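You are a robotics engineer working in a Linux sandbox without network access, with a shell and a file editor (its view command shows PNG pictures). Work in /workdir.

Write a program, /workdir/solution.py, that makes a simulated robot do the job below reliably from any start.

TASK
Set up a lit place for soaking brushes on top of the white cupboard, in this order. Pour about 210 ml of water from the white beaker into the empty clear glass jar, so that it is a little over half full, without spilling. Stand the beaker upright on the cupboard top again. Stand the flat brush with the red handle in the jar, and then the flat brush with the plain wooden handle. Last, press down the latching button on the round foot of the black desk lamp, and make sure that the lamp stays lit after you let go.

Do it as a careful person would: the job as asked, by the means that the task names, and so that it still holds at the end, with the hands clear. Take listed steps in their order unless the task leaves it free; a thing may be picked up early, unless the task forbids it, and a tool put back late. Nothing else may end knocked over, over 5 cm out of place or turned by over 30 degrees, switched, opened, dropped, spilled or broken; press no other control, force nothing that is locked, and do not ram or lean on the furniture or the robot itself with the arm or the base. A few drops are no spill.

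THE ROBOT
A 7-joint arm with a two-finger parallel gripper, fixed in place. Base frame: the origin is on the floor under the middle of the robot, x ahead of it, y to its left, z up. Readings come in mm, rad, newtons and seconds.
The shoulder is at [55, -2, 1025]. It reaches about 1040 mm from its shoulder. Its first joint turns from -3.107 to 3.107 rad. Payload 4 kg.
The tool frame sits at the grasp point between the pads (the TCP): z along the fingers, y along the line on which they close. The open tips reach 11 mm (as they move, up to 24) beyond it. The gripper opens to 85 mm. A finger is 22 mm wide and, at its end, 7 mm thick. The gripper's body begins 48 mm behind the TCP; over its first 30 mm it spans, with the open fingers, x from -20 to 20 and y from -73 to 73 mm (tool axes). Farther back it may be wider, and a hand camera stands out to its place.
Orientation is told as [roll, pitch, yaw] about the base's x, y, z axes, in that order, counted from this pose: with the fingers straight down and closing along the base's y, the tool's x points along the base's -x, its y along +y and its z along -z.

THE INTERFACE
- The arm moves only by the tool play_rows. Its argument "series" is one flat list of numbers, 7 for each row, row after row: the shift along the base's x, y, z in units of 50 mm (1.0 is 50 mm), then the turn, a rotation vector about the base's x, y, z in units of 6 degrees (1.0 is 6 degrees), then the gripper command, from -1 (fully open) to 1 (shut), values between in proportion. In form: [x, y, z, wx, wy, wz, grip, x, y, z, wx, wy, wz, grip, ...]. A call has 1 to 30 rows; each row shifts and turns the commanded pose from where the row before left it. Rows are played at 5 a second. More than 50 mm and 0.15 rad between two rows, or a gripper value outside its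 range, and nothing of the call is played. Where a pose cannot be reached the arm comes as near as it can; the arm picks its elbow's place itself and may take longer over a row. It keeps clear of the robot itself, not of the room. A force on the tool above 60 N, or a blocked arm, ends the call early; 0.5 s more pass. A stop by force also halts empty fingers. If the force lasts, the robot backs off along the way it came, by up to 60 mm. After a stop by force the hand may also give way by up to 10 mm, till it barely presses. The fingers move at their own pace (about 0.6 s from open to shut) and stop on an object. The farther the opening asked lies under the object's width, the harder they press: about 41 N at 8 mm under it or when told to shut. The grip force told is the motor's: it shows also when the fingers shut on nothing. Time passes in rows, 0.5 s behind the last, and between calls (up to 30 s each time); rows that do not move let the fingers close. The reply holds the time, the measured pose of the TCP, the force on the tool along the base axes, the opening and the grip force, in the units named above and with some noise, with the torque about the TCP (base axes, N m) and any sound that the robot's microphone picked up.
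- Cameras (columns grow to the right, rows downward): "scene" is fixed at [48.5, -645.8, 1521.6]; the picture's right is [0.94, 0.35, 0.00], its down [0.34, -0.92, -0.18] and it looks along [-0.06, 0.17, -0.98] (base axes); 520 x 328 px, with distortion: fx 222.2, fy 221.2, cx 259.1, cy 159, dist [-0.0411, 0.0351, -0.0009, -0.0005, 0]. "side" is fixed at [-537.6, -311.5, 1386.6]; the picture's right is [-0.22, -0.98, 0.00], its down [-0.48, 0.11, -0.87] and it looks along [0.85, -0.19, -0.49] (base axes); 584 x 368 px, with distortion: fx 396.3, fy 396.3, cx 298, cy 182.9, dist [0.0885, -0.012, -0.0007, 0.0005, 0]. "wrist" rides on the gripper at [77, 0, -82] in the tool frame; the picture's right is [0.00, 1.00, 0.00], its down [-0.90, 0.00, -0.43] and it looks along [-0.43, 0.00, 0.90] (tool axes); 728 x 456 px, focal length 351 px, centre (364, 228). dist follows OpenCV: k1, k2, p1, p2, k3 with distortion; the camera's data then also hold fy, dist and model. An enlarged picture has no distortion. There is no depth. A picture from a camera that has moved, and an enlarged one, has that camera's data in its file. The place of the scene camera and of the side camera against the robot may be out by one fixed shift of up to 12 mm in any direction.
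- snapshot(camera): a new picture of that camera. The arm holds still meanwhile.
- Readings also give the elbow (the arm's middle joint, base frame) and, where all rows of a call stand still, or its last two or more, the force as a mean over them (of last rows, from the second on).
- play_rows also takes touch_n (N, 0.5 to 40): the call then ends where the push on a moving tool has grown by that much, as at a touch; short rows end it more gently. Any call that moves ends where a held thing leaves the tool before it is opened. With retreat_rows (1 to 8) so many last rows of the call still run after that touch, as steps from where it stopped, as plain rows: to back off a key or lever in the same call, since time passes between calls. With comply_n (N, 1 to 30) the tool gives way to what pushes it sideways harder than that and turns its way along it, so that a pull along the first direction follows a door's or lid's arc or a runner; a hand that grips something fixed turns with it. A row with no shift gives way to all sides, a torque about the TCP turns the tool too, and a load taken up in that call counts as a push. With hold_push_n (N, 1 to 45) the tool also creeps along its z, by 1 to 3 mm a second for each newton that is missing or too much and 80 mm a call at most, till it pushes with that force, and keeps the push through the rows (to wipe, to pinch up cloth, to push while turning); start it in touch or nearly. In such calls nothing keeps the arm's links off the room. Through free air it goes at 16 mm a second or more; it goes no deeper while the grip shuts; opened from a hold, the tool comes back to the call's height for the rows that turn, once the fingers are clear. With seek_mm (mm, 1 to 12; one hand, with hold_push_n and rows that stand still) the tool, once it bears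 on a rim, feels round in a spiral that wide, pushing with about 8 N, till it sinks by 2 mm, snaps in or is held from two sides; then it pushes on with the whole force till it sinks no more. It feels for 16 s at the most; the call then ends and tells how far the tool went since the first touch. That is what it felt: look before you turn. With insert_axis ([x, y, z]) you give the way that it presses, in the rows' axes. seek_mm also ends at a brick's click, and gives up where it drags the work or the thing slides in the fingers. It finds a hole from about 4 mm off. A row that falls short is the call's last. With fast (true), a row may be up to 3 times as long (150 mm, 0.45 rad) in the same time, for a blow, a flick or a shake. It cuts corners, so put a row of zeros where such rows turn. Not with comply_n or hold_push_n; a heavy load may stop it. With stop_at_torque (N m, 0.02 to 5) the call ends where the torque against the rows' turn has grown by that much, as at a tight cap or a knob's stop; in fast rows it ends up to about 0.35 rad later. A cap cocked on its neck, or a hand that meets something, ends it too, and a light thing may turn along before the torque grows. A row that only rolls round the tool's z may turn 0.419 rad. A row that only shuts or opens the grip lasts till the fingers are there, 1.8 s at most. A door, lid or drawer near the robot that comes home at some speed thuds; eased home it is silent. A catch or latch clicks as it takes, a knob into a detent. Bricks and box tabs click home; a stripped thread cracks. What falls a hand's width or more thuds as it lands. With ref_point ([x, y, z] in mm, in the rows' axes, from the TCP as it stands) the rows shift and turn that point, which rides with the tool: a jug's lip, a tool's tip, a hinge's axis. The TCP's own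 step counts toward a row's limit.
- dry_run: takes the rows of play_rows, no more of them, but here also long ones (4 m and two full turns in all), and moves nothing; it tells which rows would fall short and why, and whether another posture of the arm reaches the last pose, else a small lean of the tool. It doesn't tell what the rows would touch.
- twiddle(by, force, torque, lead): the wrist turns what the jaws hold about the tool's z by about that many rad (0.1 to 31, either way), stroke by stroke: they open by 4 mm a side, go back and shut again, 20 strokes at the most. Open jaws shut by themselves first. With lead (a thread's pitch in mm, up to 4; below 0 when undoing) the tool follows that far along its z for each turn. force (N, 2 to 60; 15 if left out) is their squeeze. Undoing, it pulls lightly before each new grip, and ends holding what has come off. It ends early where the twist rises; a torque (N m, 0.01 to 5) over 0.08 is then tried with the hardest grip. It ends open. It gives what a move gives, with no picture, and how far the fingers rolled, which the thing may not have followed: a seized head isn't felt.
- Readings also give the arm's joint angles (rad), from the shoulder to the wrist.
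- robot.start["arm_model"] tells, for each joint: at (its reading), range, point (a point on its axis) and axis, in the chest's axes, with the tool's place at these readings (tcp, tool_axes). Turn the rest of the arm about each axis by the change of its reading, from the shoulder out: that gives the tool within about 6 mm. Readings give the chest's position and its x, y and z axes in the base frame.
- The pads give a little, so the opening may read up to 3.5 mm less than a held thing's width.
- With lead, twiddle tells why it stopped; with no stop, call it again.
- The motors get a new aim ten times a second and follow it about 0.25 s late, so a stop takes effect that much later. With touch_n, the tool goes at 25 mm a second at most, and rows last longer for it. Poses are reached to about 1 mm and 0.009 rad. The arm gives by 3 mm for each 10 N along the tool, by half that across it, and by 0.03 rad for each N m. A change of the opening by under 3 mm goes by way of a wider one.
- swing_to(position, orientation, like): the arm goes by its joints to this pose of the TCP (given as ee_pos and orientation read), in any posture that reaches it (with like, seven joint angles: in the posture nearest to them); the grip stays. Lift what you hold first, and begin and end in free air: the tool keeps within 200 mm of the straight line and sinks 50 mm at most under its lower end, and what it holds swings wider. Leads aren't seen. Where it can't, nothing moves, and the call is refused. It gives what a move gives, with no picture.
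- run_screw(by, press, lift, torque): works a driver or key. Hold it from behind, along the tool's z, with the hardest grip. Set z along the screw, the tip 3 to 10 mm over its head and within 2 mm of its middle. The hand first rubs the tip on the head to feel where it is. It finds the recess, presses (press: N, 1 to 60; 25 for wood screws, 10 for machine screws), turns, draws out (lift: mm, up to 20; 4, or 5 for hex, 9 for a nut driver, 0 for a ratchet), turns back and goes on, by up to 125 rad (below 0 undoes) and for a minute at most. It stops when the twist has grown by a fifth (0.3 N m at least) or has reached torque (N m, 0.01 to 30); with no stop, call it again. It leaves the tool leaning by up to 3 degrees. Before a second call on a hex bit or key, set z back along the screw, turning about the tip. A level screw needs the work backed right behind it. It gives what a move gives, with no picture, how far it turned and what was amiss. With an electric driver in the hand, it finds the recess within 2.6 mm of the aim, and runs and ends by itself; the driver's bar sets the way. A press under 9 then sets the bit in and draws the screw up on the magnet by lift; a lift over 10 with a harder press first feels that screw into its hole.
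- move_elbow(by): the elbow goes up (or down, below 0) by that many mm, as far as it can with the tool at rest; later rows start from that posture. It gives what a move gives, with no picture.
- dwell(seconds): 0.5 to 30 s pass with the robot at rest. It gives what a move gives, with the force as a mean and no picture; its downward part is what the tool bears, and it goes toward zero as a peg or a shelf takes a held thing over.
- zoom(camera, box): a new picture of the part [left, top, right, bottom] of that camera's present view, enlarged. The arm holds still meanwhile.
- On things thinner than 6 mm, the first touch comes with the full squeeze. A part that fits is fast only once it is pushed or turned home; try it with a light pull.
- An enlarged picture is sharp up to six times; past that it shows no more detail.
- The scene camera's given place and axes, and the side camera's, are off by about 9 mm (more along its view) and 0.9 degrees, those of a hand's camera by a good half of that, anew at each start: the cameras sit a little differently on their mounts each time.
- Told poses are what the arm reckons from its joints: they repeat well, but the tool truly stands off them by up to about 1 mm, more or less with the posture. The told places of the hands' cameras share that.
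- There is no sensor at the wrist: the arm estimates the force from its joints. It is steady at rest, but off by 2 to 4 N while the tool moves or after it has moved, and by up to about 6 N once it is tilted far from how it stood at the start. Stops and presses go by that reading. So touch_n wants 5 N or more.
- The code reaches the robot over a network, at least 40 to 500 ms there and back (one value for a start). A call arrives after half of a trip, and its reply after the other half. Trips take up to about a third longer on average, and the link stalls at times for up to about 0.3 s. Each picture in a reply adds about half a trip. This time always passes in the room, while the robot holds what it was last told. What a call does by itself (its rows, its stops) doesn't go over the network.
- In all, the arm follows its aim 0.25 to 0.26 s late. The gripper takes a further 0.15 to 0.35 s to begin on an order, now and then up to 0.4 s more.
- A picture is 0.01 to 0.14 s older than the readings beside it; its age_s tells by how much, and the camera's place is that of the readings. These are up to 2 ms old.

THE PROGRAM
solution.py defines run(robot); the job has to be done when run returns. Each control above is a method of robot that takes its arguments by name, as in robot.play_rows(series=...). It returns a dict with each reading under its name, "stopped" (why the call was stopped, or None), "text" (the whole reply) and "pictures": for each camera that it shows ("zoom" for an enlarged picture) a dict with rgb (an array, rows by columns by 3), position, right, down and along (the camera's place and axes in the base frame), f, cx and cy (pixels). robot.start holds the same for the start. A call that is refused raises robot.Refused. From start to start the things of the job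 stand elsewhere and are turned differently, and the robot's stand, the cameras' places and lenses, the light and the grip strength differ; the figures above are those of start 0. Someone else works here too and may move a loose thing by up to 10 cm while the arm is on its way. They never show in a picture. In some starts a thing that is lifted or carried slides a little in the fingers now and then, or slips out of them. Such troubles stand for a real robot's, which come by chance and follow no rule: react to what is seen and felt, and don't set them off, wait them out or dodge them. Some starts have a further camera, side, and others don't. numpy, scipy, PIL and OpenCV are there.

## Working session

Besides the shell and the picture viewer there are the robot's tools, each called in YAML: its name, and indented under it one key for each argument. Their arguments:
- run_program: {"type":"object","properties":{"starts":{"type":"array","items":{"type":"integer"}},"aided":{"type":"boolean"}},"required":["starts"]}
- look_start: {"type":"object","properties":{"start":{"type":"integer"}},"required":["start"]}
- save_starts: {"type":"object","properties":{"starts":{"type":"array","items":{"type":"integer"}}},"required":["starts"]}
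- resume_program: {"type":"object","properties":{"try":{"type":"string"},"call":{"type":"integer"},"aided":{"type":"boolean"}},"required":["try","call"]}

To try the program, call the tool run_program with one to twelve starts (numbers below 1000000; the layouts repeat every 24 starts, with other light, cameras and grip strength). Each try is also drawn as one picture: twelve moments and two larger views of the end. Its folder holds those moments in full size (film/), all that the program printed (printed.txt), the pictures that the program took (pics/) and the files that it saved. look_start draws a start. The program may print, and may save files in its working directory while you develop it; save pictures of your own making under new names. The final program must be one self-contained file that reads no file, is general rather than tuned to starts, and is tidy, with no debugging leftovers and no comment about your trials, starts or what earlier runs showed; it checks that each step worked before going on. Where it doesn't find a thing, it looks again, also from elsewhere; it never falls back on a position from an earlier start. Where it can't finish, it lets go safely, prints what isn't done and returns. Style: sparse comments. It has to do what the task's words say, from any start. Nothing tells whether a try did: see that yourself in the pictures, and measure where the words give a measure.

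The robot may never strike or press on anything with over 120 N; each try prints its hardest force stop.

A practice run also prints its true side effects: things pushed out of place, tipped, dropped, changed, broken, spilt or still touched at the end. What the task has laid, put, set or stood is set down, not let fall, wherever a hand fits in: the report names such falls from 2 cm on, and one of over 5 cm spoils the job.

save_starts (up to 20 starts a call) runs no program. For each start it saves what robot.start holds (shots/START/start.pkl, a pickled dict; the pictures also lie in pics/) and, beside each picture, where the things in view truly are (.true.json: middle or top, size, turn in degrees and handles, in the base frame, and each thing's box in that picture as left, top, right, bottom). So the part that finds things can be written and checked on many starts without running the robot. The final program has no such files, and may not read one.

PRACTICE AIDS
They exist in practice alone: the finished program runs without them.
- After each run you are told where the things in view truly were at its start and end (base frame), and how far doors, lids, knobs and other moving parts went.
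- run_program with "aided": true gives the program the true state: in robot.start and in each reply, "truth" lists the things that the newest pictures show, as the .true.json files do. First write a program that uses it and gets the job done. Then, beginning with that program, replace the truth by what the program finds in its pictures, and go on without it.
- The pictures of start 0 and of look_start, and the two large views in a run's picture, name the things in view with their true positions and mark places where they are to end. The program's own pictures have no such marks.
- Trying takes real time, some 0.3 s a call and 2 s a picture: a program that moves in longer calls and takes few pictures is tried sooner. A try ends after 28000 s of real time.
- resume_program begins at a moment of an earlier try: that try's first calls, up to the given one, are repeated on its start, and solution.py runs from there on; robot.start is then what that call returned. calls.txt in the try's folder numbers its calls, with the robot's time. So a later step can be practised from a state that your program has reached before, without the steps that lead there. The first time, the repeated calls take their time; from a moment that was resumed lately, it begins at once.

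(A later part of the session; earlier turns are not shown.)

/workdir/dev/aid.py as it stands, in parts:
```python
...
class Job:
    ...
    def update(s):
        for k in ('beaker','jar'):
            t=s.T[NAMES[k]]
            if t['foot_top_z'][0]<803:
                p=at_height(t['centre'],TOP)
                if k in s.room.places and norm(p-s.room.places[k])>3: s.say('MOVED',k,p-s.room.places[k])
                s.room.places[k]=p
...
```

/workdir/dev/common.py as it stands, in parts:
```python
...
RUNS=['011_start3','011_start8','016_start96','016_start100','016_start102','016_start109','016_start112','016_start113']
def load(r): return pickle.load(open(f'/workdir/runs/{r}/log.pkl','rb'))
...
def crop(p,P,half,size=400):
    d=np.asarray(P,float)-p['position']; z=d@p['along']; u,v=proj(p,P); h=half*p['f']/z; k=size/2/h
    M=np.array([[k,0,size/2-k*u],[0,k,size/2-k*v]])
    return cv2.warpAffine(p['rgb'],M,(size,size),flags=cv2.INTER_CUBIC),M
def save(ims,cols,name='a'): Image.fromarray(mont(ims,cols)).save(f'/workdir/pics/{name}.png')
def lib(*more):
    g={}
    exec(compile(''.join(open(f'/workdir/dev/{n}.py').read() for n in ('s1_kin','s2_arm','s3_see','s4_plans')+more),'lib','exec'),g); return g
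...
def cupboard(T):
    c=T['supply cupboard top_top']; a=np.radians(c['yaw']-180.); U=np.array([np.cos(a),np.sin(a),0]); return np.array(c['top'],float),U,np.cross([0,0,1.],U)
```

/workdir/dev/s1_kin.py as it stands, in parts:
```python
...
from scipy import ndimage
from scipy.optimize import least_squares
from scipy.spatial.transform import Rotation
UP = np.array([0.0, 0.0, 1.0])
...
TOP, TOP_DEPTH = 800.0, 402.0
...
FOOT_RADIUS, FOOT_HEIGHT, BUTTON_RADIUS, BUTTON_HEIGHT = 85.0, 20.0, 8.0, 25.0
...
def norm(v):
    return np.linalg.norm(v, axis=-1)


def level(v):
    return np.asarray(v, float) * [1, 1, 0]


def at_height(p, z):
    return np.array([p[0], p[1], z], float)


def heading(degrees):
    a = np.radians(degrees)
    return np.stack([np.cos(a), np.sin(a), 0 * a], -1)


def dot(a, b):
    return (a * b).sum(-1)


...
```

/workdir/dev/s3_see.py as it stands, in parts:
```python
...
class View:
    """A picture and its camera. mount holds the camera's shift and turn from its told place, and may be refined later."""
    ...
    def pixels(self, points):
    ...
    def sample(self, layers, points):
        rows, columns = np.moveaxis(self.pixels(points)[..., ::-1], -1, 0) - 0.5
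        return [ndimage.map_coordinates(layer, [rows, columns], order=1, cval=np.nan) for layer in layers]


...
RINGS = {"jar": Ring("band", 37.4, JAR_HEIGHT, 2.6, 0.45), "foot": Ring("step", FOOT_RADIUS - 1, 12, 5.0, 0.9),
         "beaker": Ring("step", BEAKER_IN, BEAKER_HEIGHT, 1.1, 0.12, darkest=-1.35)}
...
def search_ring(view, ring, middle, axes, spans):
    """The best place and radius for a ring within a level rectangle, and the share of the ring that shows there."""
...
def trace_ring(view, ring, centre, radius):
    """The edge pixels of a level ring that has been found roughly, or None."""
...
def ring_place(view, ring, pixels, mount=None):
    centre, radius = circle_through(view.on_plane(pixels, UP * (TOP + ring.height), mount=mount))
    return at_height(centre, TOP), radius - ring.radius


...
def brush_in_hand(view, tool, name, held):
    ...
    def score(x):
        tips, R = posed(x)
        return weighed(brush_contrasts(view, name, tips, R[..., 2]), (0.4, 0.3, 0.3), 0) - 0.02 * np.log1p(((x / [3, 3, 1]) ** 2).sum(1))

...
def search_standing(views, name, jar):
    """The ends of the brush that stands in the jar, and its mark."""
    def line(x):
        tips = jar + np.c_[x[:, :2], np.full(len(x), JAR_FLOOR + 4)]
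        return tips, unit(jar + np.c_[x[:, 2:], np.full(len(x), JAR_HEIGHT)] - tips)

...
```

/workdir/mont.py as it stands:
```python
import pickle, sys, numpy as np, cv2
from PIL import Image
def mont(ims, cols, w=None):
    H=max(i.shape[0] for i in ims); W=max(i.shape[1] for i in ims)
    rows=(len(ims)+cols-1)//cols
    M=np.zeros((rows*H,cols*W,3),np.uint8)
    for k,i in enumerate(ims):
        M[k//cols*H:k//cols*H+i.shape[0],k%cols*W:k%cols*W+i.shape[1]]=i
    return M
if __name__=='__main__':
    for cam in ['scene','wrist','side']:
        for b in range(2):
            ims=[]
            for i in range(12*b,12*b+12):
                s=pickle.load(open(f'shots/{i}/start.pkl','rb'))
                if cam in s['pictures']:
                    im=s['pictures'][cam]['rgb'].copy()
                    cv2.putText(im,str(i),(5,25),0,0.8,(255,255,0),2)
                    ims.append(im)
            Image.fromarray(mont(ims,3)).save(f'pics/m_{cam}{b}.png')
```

```bash
cd /workdir/dev && sed -i 's/(0.4, 0.3, 0.3), 0)/(0.35, 0.25, 0.25, 0.15), 0)/; s/np.full(len(x), JAR_FLOOR + 4)/np.full(len(x), JAR_FLOOR)/' s3_see.py && cat > t_brush4.py <<'E'
from common import *
globals().update(lib()); import time
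mounts=pickle.load(open('mounts.pkl','rb'))
NAMES={'red':'red flat brush','wood':'wooden paste brush'}
ims=[]
for r in ['011_start3','011_start8','016_start102','016_start109','016_start113']:
    L=load(r); out=[]; views=[]
    for n,p,T,tool,op,seen in L:
        k=n.split('_')[0]
        if k not in NAMES: continue
        t=T[NAMES[k]]
        if n.endswith('_left'): views=[View(p,mounts[r],tool,op)]
        if n.endswith('_stood'):
            views.append(View(p,mounts[r],tool,op)); jar=at_height(T['water jar']['centre'],TOP)
            (a,b),mark=search_standing(views,k,jar); print(r,k,(a-jar).round(),(b-jar).round(),(t['centre']-jar),t['yaw'],t['tilt'],t['foot_top_z'])
            for v in views:
                im,M=crop(v.picture,jar+UP*130,110,380); im=np.clip(im*1.4,0,255).astype(np.uint8)
                for P,col in ((a,(0,255,0)),(b,(0,255,0)),((a+b)/2,(0,255,0)),(np.array(t['centre'],float),(0,0,255))):
                    cv2.circle(im,tuple((M@np.r_[v.pixels(P)-.5,1]).astype(int).tolist()),3,col,-1)
                ims.append(im)
save(ims,4)
E
python t_brush4.py; python t_brush3.py | grep -o 'wood_\(low\|lift\|over\|lay\)[^|]*'
```

```text
011_start3 red [-34.  -7.   5.] [ 78.   8. 170.] [24.  0. 86.] -173.0 54 [802.0, 971.0]
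011_start3 wood [-8.  4.  5.] [-46.   8. 201.] [-31.   5. 104.] -8.0 99 [804.0, 1004.0]
011_start8 red [-31.  15.   5.] [ 71. -26. 172.] [23. -7. 86.] 159.0 55 [802.0, 971.0]
011_start8 wood [-5.  1.  5.] [-42.   7. 201.] [-31.   5. 104.] -10.0 96 [804.0, 1004.0]
016_start102 red [-28. -20.   5.] [ 58.  54. 170.] [17. 16. 87.] -140.0 55 [802.0, 971.0]
016_start102 wood [-5. -5.  5.] [-46. -13. 201.] [-30. -10. 104.] 16.0 99 [804.0, 1003.0]
016_start109 red [24. 24.  5.] [-55. -59. 168.] [-15. -18.  86.] 46.0 54 [802.0, 971.0]
016_start109 wood [30.  2.  5.] [ 37.  17. 204.] [ 30.  12. 104.] -153.0 82 [804.0, 1004.0]
016_start113 red [21. 28.  5.] [-51. -60. 169.] [-15. -18.  87.] 51.0 55 [802.0, 971.0]
016_start113 wood [ 5. 34.  5.] [-30. -62. 177.] [-13. -14.  92.] 69.0 61 [802.0, 983.0]
wood_low 0.48 e[ 2.3 -2.4  1.4] n[ 2.  -1.4 -0.2] r1.0 
wood_lay 0.56 e[ 2.2 -0.4  0.2] n[ 1.6 -0.4 -0.3] r1.9 
wood_low 0.70 e[-0.6 -0.4 -0.6] n[1. 0. 0.] r1.7
wood_lift 0.69 e[-0.5 -0.5 -0.6] n[1.2 0.1 0.3] r1.8 
wood_over 0.55 e[-1.4 -2.3 -0.8] n[ 0.8 -0.7  0.3] r2.3 
wood_low 0.75 e[-0.2 -0.2  1.1] n[1. 0. 0.] r1.3 
wood_lift 0.76 e[-1.1  0.1  0.3] n[ 0.2  0.3 -0.7] r1.3 
wood_over 0.73 e[-0.8 -0.4 -0.5] n[-0.  -0.9 -0.7] r0.9
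wood_low 0.55 e[-0.1 -0.3  0.3] n[1. 0. 0.] r1.2 
wood_lift 0.51 e[-0.2 -0.5  0.7] n[ 1.2 -0.5 -0. ] r1.5 
wood_over 0.67 e[ 0.5 -0.3 -1.1] n[ 1.   0.1 -0.2] r0.6
wood_low 0.78 e[-1.5  0.2 -0.7] n[-1.   0.8  0.5] r0.5 
wood_lift 0.75 e[-0.8 -0.3 -0.5] n[ 0.  -0.5 -0.5] r0.8 
wood_over 0.68 e[ 1.6  1.  -1.4] n[4.6 0.7 0.1] r3.3
wood_low 0.47 e[-2.5 -0.6  1.7] n[ 1.  -0.   0.1] r6.6 
wood_lift 0.52 e[-0.8 -1.4  0.7] n[ 0.4 -0.3 -0.3] r2.4 
wood_over 0.50 e[-2.8 -1.2 -0.8] n[-1.4  0.  -0.5] r2.8
```

View /workdir/pics/a.png

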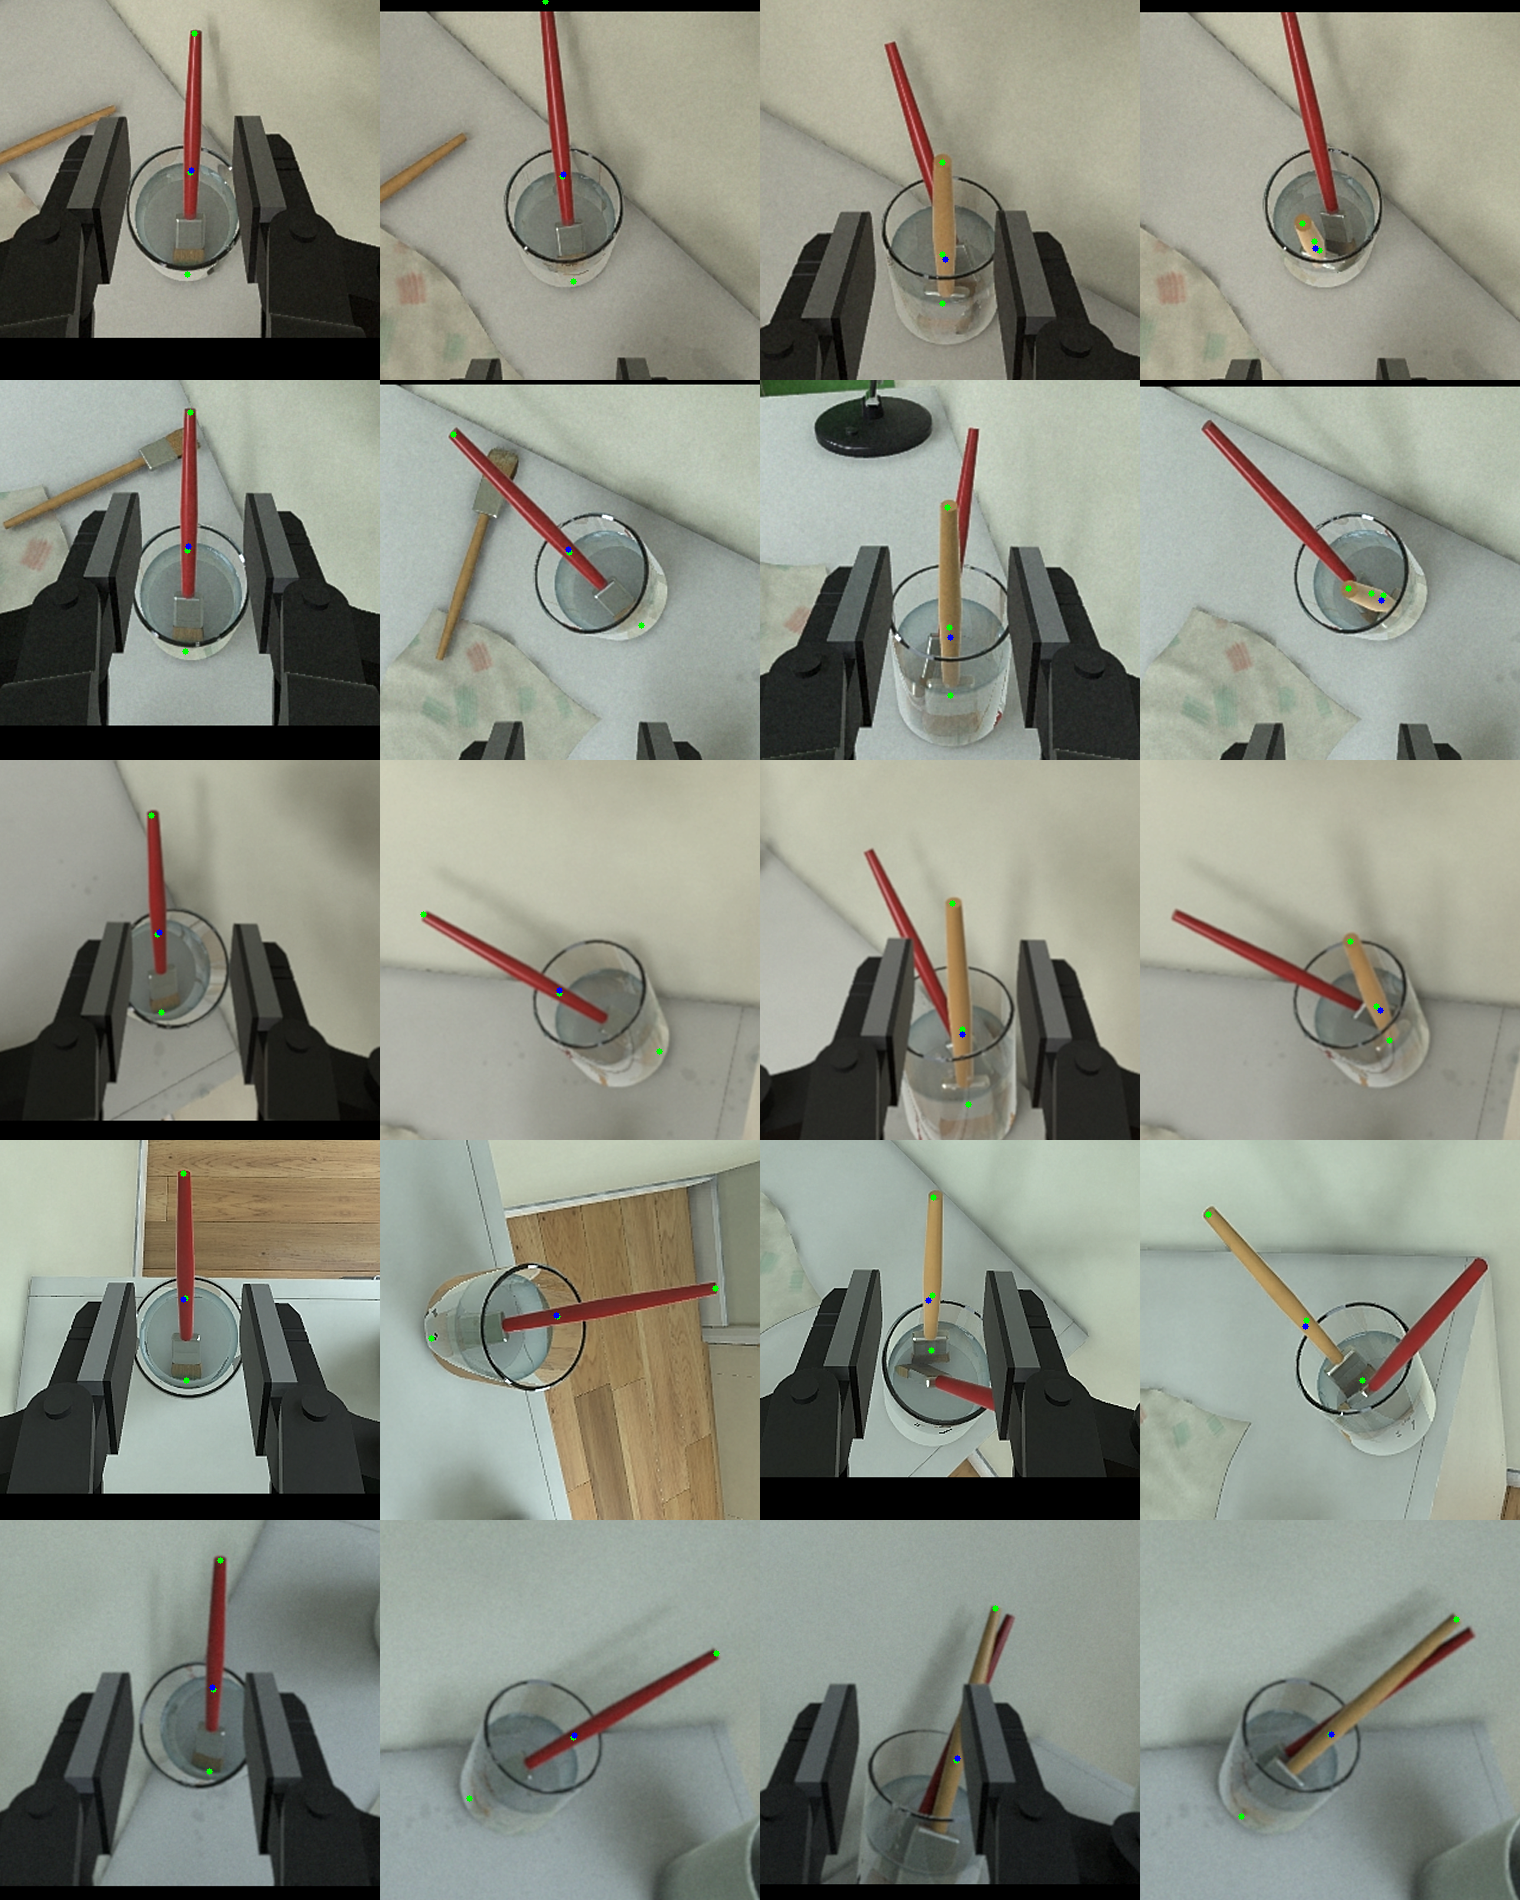

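```bash
cd /workdir/dev && cat >> s3_see.py <<'E'


def search_button(view, foot):
    """The top of the button, as the roundest small outline on the lamp's foot, and how far it outdoes the next best."""
    steps = np.arange(-84, 84.1, 0.4)
    offsets = np.stack(np.meshgrid(steps, steps, [BUTTON_HEIGHT], indexing="ij"), -1)[:, :, 0]
    flat = view.sample([view.light], foot + offsets)[0]
    slope = np.dot(np.stack(np.gradient(ndimage.gaussian_filter(flat, 1.0)), -1), [1, 1j])
    grain = 2.5 * np.nanmedian(np.abs(slope))
    reach = np.dot(offsets[180:241, 180:241, :2], [1, 1j])
    ring = np.exp(-((np.abs(reach) - BUTTON_RADIUS) / 0.7) ** 2 - 2j * np.angle(reach))
    roundness = fftconvolve(np.nan_to_num(slope ** 2 / (np.abs(slope) ** 2 + grain ** 2)), ring, "same").real / np.abs(ring).sum()
    roundness[np.abs(norm(level(offsets)) - 52) > 22] = 0
    best = offsets[np.unravel_index(roundness.argmax(), roundness.shape)]
    return foot + best, roundness.max() - roundness[norm(offsets - best) > 2.5 * BUTTON_RADIUS].max()
E
sed -i 's/^from scipy.optimize import least_squares/from scipy.optimize import least_squares\nfrom scipy.signal import fftconvolve/' s1_kin.py
cat > t_btn.py <<'E'
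from common import *
g=lib(); globals().update(g); import time
mounts=pickle.load(open('mounts.pkl','rb'))
for r in RUNS:
    L=load(r); C,U,V=cupboard(L[0][2]); foot=C+250*U-90*V; out=[]
    for n,p,T,tool,op,seen in L:
        if n in('wide','foot','button','button_z','dark','lit') and 'dist' not in p:
            v=View(p,mounts[r],tool,op if p['f']<400 else None); s=n
            if n!='button_z':
                c,rad,share=search_ring(v,RINGS['foot'],foot,(U,V),(60,60)); px=trace_ring(v,RINGS['foot'],c,rad) if share>.5 else None
                if px is None and n=='wide': continue
                s+=f' f{share:.2f}'
                if px is not None: c,dr=ring_place(v,RINGS['foot'],px); s+=f' {np.array([(c-foot)@U,(c-foot)@V,dr]).round(1)}'
            if n!='wide':
              for rad in (7.5,8,8.5):
                g['BUTTON_RADIUS']=rad
                b,mark=search_button(v,foot); s+=f" b{mark:.2f}/{norm(level(b-T['desk lamp switch']['centre'])):.1f}"
            out.append(s)
    print(r,' | '.join(out))
E
python t_btn.py
```

```text
011_start3 wide f0.94 [-3.7  3.1  3. ] | foot f0.93 [-0.5  1.8  1.3] b0.18/0.9 b0.22/0.5 b0.12/0.9 | button f0.86 [-0.2  2.2  1.5] b0.29/1.2 b0.40/1.1 b0.39/1.1 | button_z b0.31/0.9 b0.40/1.1 b0.31/1.1 | button f0.83 b0.21/0.8 b0.24/0.4 b0.15/0.1 | button_z b0.27/0.8 b0.29/0.4 b0.22/0.1
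011_start8 wide f0.92 [-2.8  2.5  0.9] | foot f0.93 [-2.1  2.5  1.5] b0.18/1.9 b0.30/1.7 b0.25/1.6 | button f0.81 [-2.4  1.6  0.8] b0.32/0.4 b0.43/1.1 b0.42/1.1 | button_z b0.27/1.3 b0.37/1.1 b0.30/1.1 | button f0.81 [-2.5 -2.7  4.6] b0.20/1.8 b0.27/1.4 b0.17/1.0 | button_z b0.31/1.8 b0.28/1.4 b0.15/1.1
016_start96 wide f0.95 [-3.1  2.7  1.5]
016_start100 wide f0.88 [-16.7   0.2   1. ] | wide f0.93 [-6.2  0.7  3.9]
016_start102 wide f0.94 [-2.8  4.   2.4] | foot f0.92 [-2.1  2.6  1. ] b0.23/2.4 b0.36/2.4 b0.34/2.4 | button f0.91 [-0.8  1.4  1.1] b0.47/1.2 b0.59/1.2 b0.53/1.3 | button_z b0.44/1.6 b0.55/1.6 b0.44/1.3 | button f0.91 [-3.4 -0.9  3.8] b0.21/2.4 b0.30/2.0 b0.25/2.0 | button_z b0.40/2.4 b0.37/2.0 b0.25/1.7 | dark f0.91 [-1.1  0.9  1.4] b0.38/1.6 b0.43/1.6 b0.30/1.3 | lit f0.93 [-1.   1.3  1.8] b0.37/1.3 b0.27/1.3 b0.14/0.1
016_start109 wide f0.94 [-6.1  0.3  3.3] | foot f0.93 [-3.3  1.   1.5] b0.30/3.4 b0.38/3.2 b0.31/3.2 | button f0.82 [-3.1 -0.4  1.3] b0.53/3.3 b0.60/3.3 b0.51/3.6 | button_z b0.39/4.2 b0.55/3.6 b0.45/3.6 | button f0.89 [-5.4 -2.5  4.2] b0.31/4.4 b0.34/4.2 b0.20/3.7 | button_z b0.40/4.4 b0.38/4.2 b0.24/4.2 | dark f0.89 [-1.6 -1.9  0.8] b0.44/2.7 b0.42/2.6 b0.29/1.7 | lit f0.91 [-2.  -0.5  2.1] b0.46/2.6 b0.38/2.5 b0.23/2.1
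016_start112 wide f0.94 [-4.2  3.   3.3]
016_start113 wide f0.91 [-2.9  1.7  3. ] | foot f0.95 [0.3 1.5 1.2] b0.09/0.5 b0.20/0.3 b0.16/0.3 | button f0.86 [-0.6  1.   1.1] b0.31/0.1 b0.43/0.5 b0.37/0.5 | button_z b0.27/1.2 b0.38/0.9 b0.34/0.5 | button f0.82 [-1.3 -3.2  5.1] b0.17/1.2 b0.24/0.9 b0.21/0.9 | button_z b0.28/1.5 b0.29/0.9 b0.21/1.0 | dark f0.90 [ 0.8 -0.3  1.3] b0.19/0.5 b0.26/0.5 b0.17/0.4 | lit f0.92 [0.5 0.  1.8] b0.32/0.1 b0.23/0.4 b0.12/1.3lib:774: RuntimeWarning: invalid value encountered in divide
```

```bash
cd /workdir/dev && cat t_plan2.py; cat > t_ready.py <<'E'
from common import *
globals().update(lib()); mounts=pickle.load(open('mounts.pkl','rb')); ims=[]
for r in RUNS:
    for n,p,T,tool,op,_ in load(r):
        if n=='ready':
            v=View(p,mounts[r],tool,op); im=np.clip(p['rgb']*1.4,0,255).astype(np.uint8)
            for u in v.pixels(at_height(T['water jar']['centre'],895)+heading(np.arange(0,360,10))*37.4): cv2.circle(im,tuple(u.astype(int).tolist()),2,(255,0,0),-1)
            ims.append(cv2.resize(im,None,fx=.6,fy=.6,interpolation=cv2.INTER_AREA))
save(ims,4)
E
python t_ready.py
```

```text
exec(open('/workdir/dev/t_plan.py').read().split("if __name__")[0])
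np.set_printoptions(precision=2,suppress=True,linewidth=200)
for i in map(int,sys.argv[1:]) if sys.argv[1:] else range(24):
    arm,room,T,U,V,C,y0=setup(i)
    w=lambda v:int((np.degrees(np.arctan2(v[1],v[0]))-y0+180)%360-180)
    uv=lambda p:(int((p-C)@U),int((p-C)@V))
    arm.q=np.array([-.8,.1,0,1.7,0,1.,0])
    B={wd:lying_brush(at_height(T[name]['centre'],TOP),heading(T[name]['yaw'])) for name,wd in (('red flat brush',24),('wooden paste brush',30))}
    for wd in (24,30):
        t=time.time(); br=B[wd]; others=[B[30]] if wd==24 else []
        f=plan_brush(arm,br,others,wd,wd==24)
        if not f:
            r=plan_relay(arm,br,others,wd,wd==24)
            if not r: print(i,wd,'NO RELAY','%.1fs'%(time.time()-t)); continue
            print(i,wd,'  relay',np.array(r[0]),r[1],uv(br[0]+br[1][:,2]*100),w(-br[1][:,2]),'->',uv(r[2][0]+r[2][1][:,2]*100),w(-r[2][1][:,2]),'%.1fs'%(time.time()-t))
            br=r[2]; f=plan_brush(arm,br,others,wd,wd==24)
        held=relative(brush_grip(br,*f[0]),br)
        g=plan_standing(arm,held,wd,wd==24)
        print(i,wd,np.array(f[0]),int(f[-1]),g and (w(heading(g[0][0])),int(g[0][1]),int(g[0][2]),int(g[2])),'%.1fs'%(time.time()-t))
        if g:
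            b=standing_brush(room.places['jar'],g[0][0],np.array(35.),0,wd); room.standing+=[(b[0],b[0]+b[1][:,2]*200)]
```

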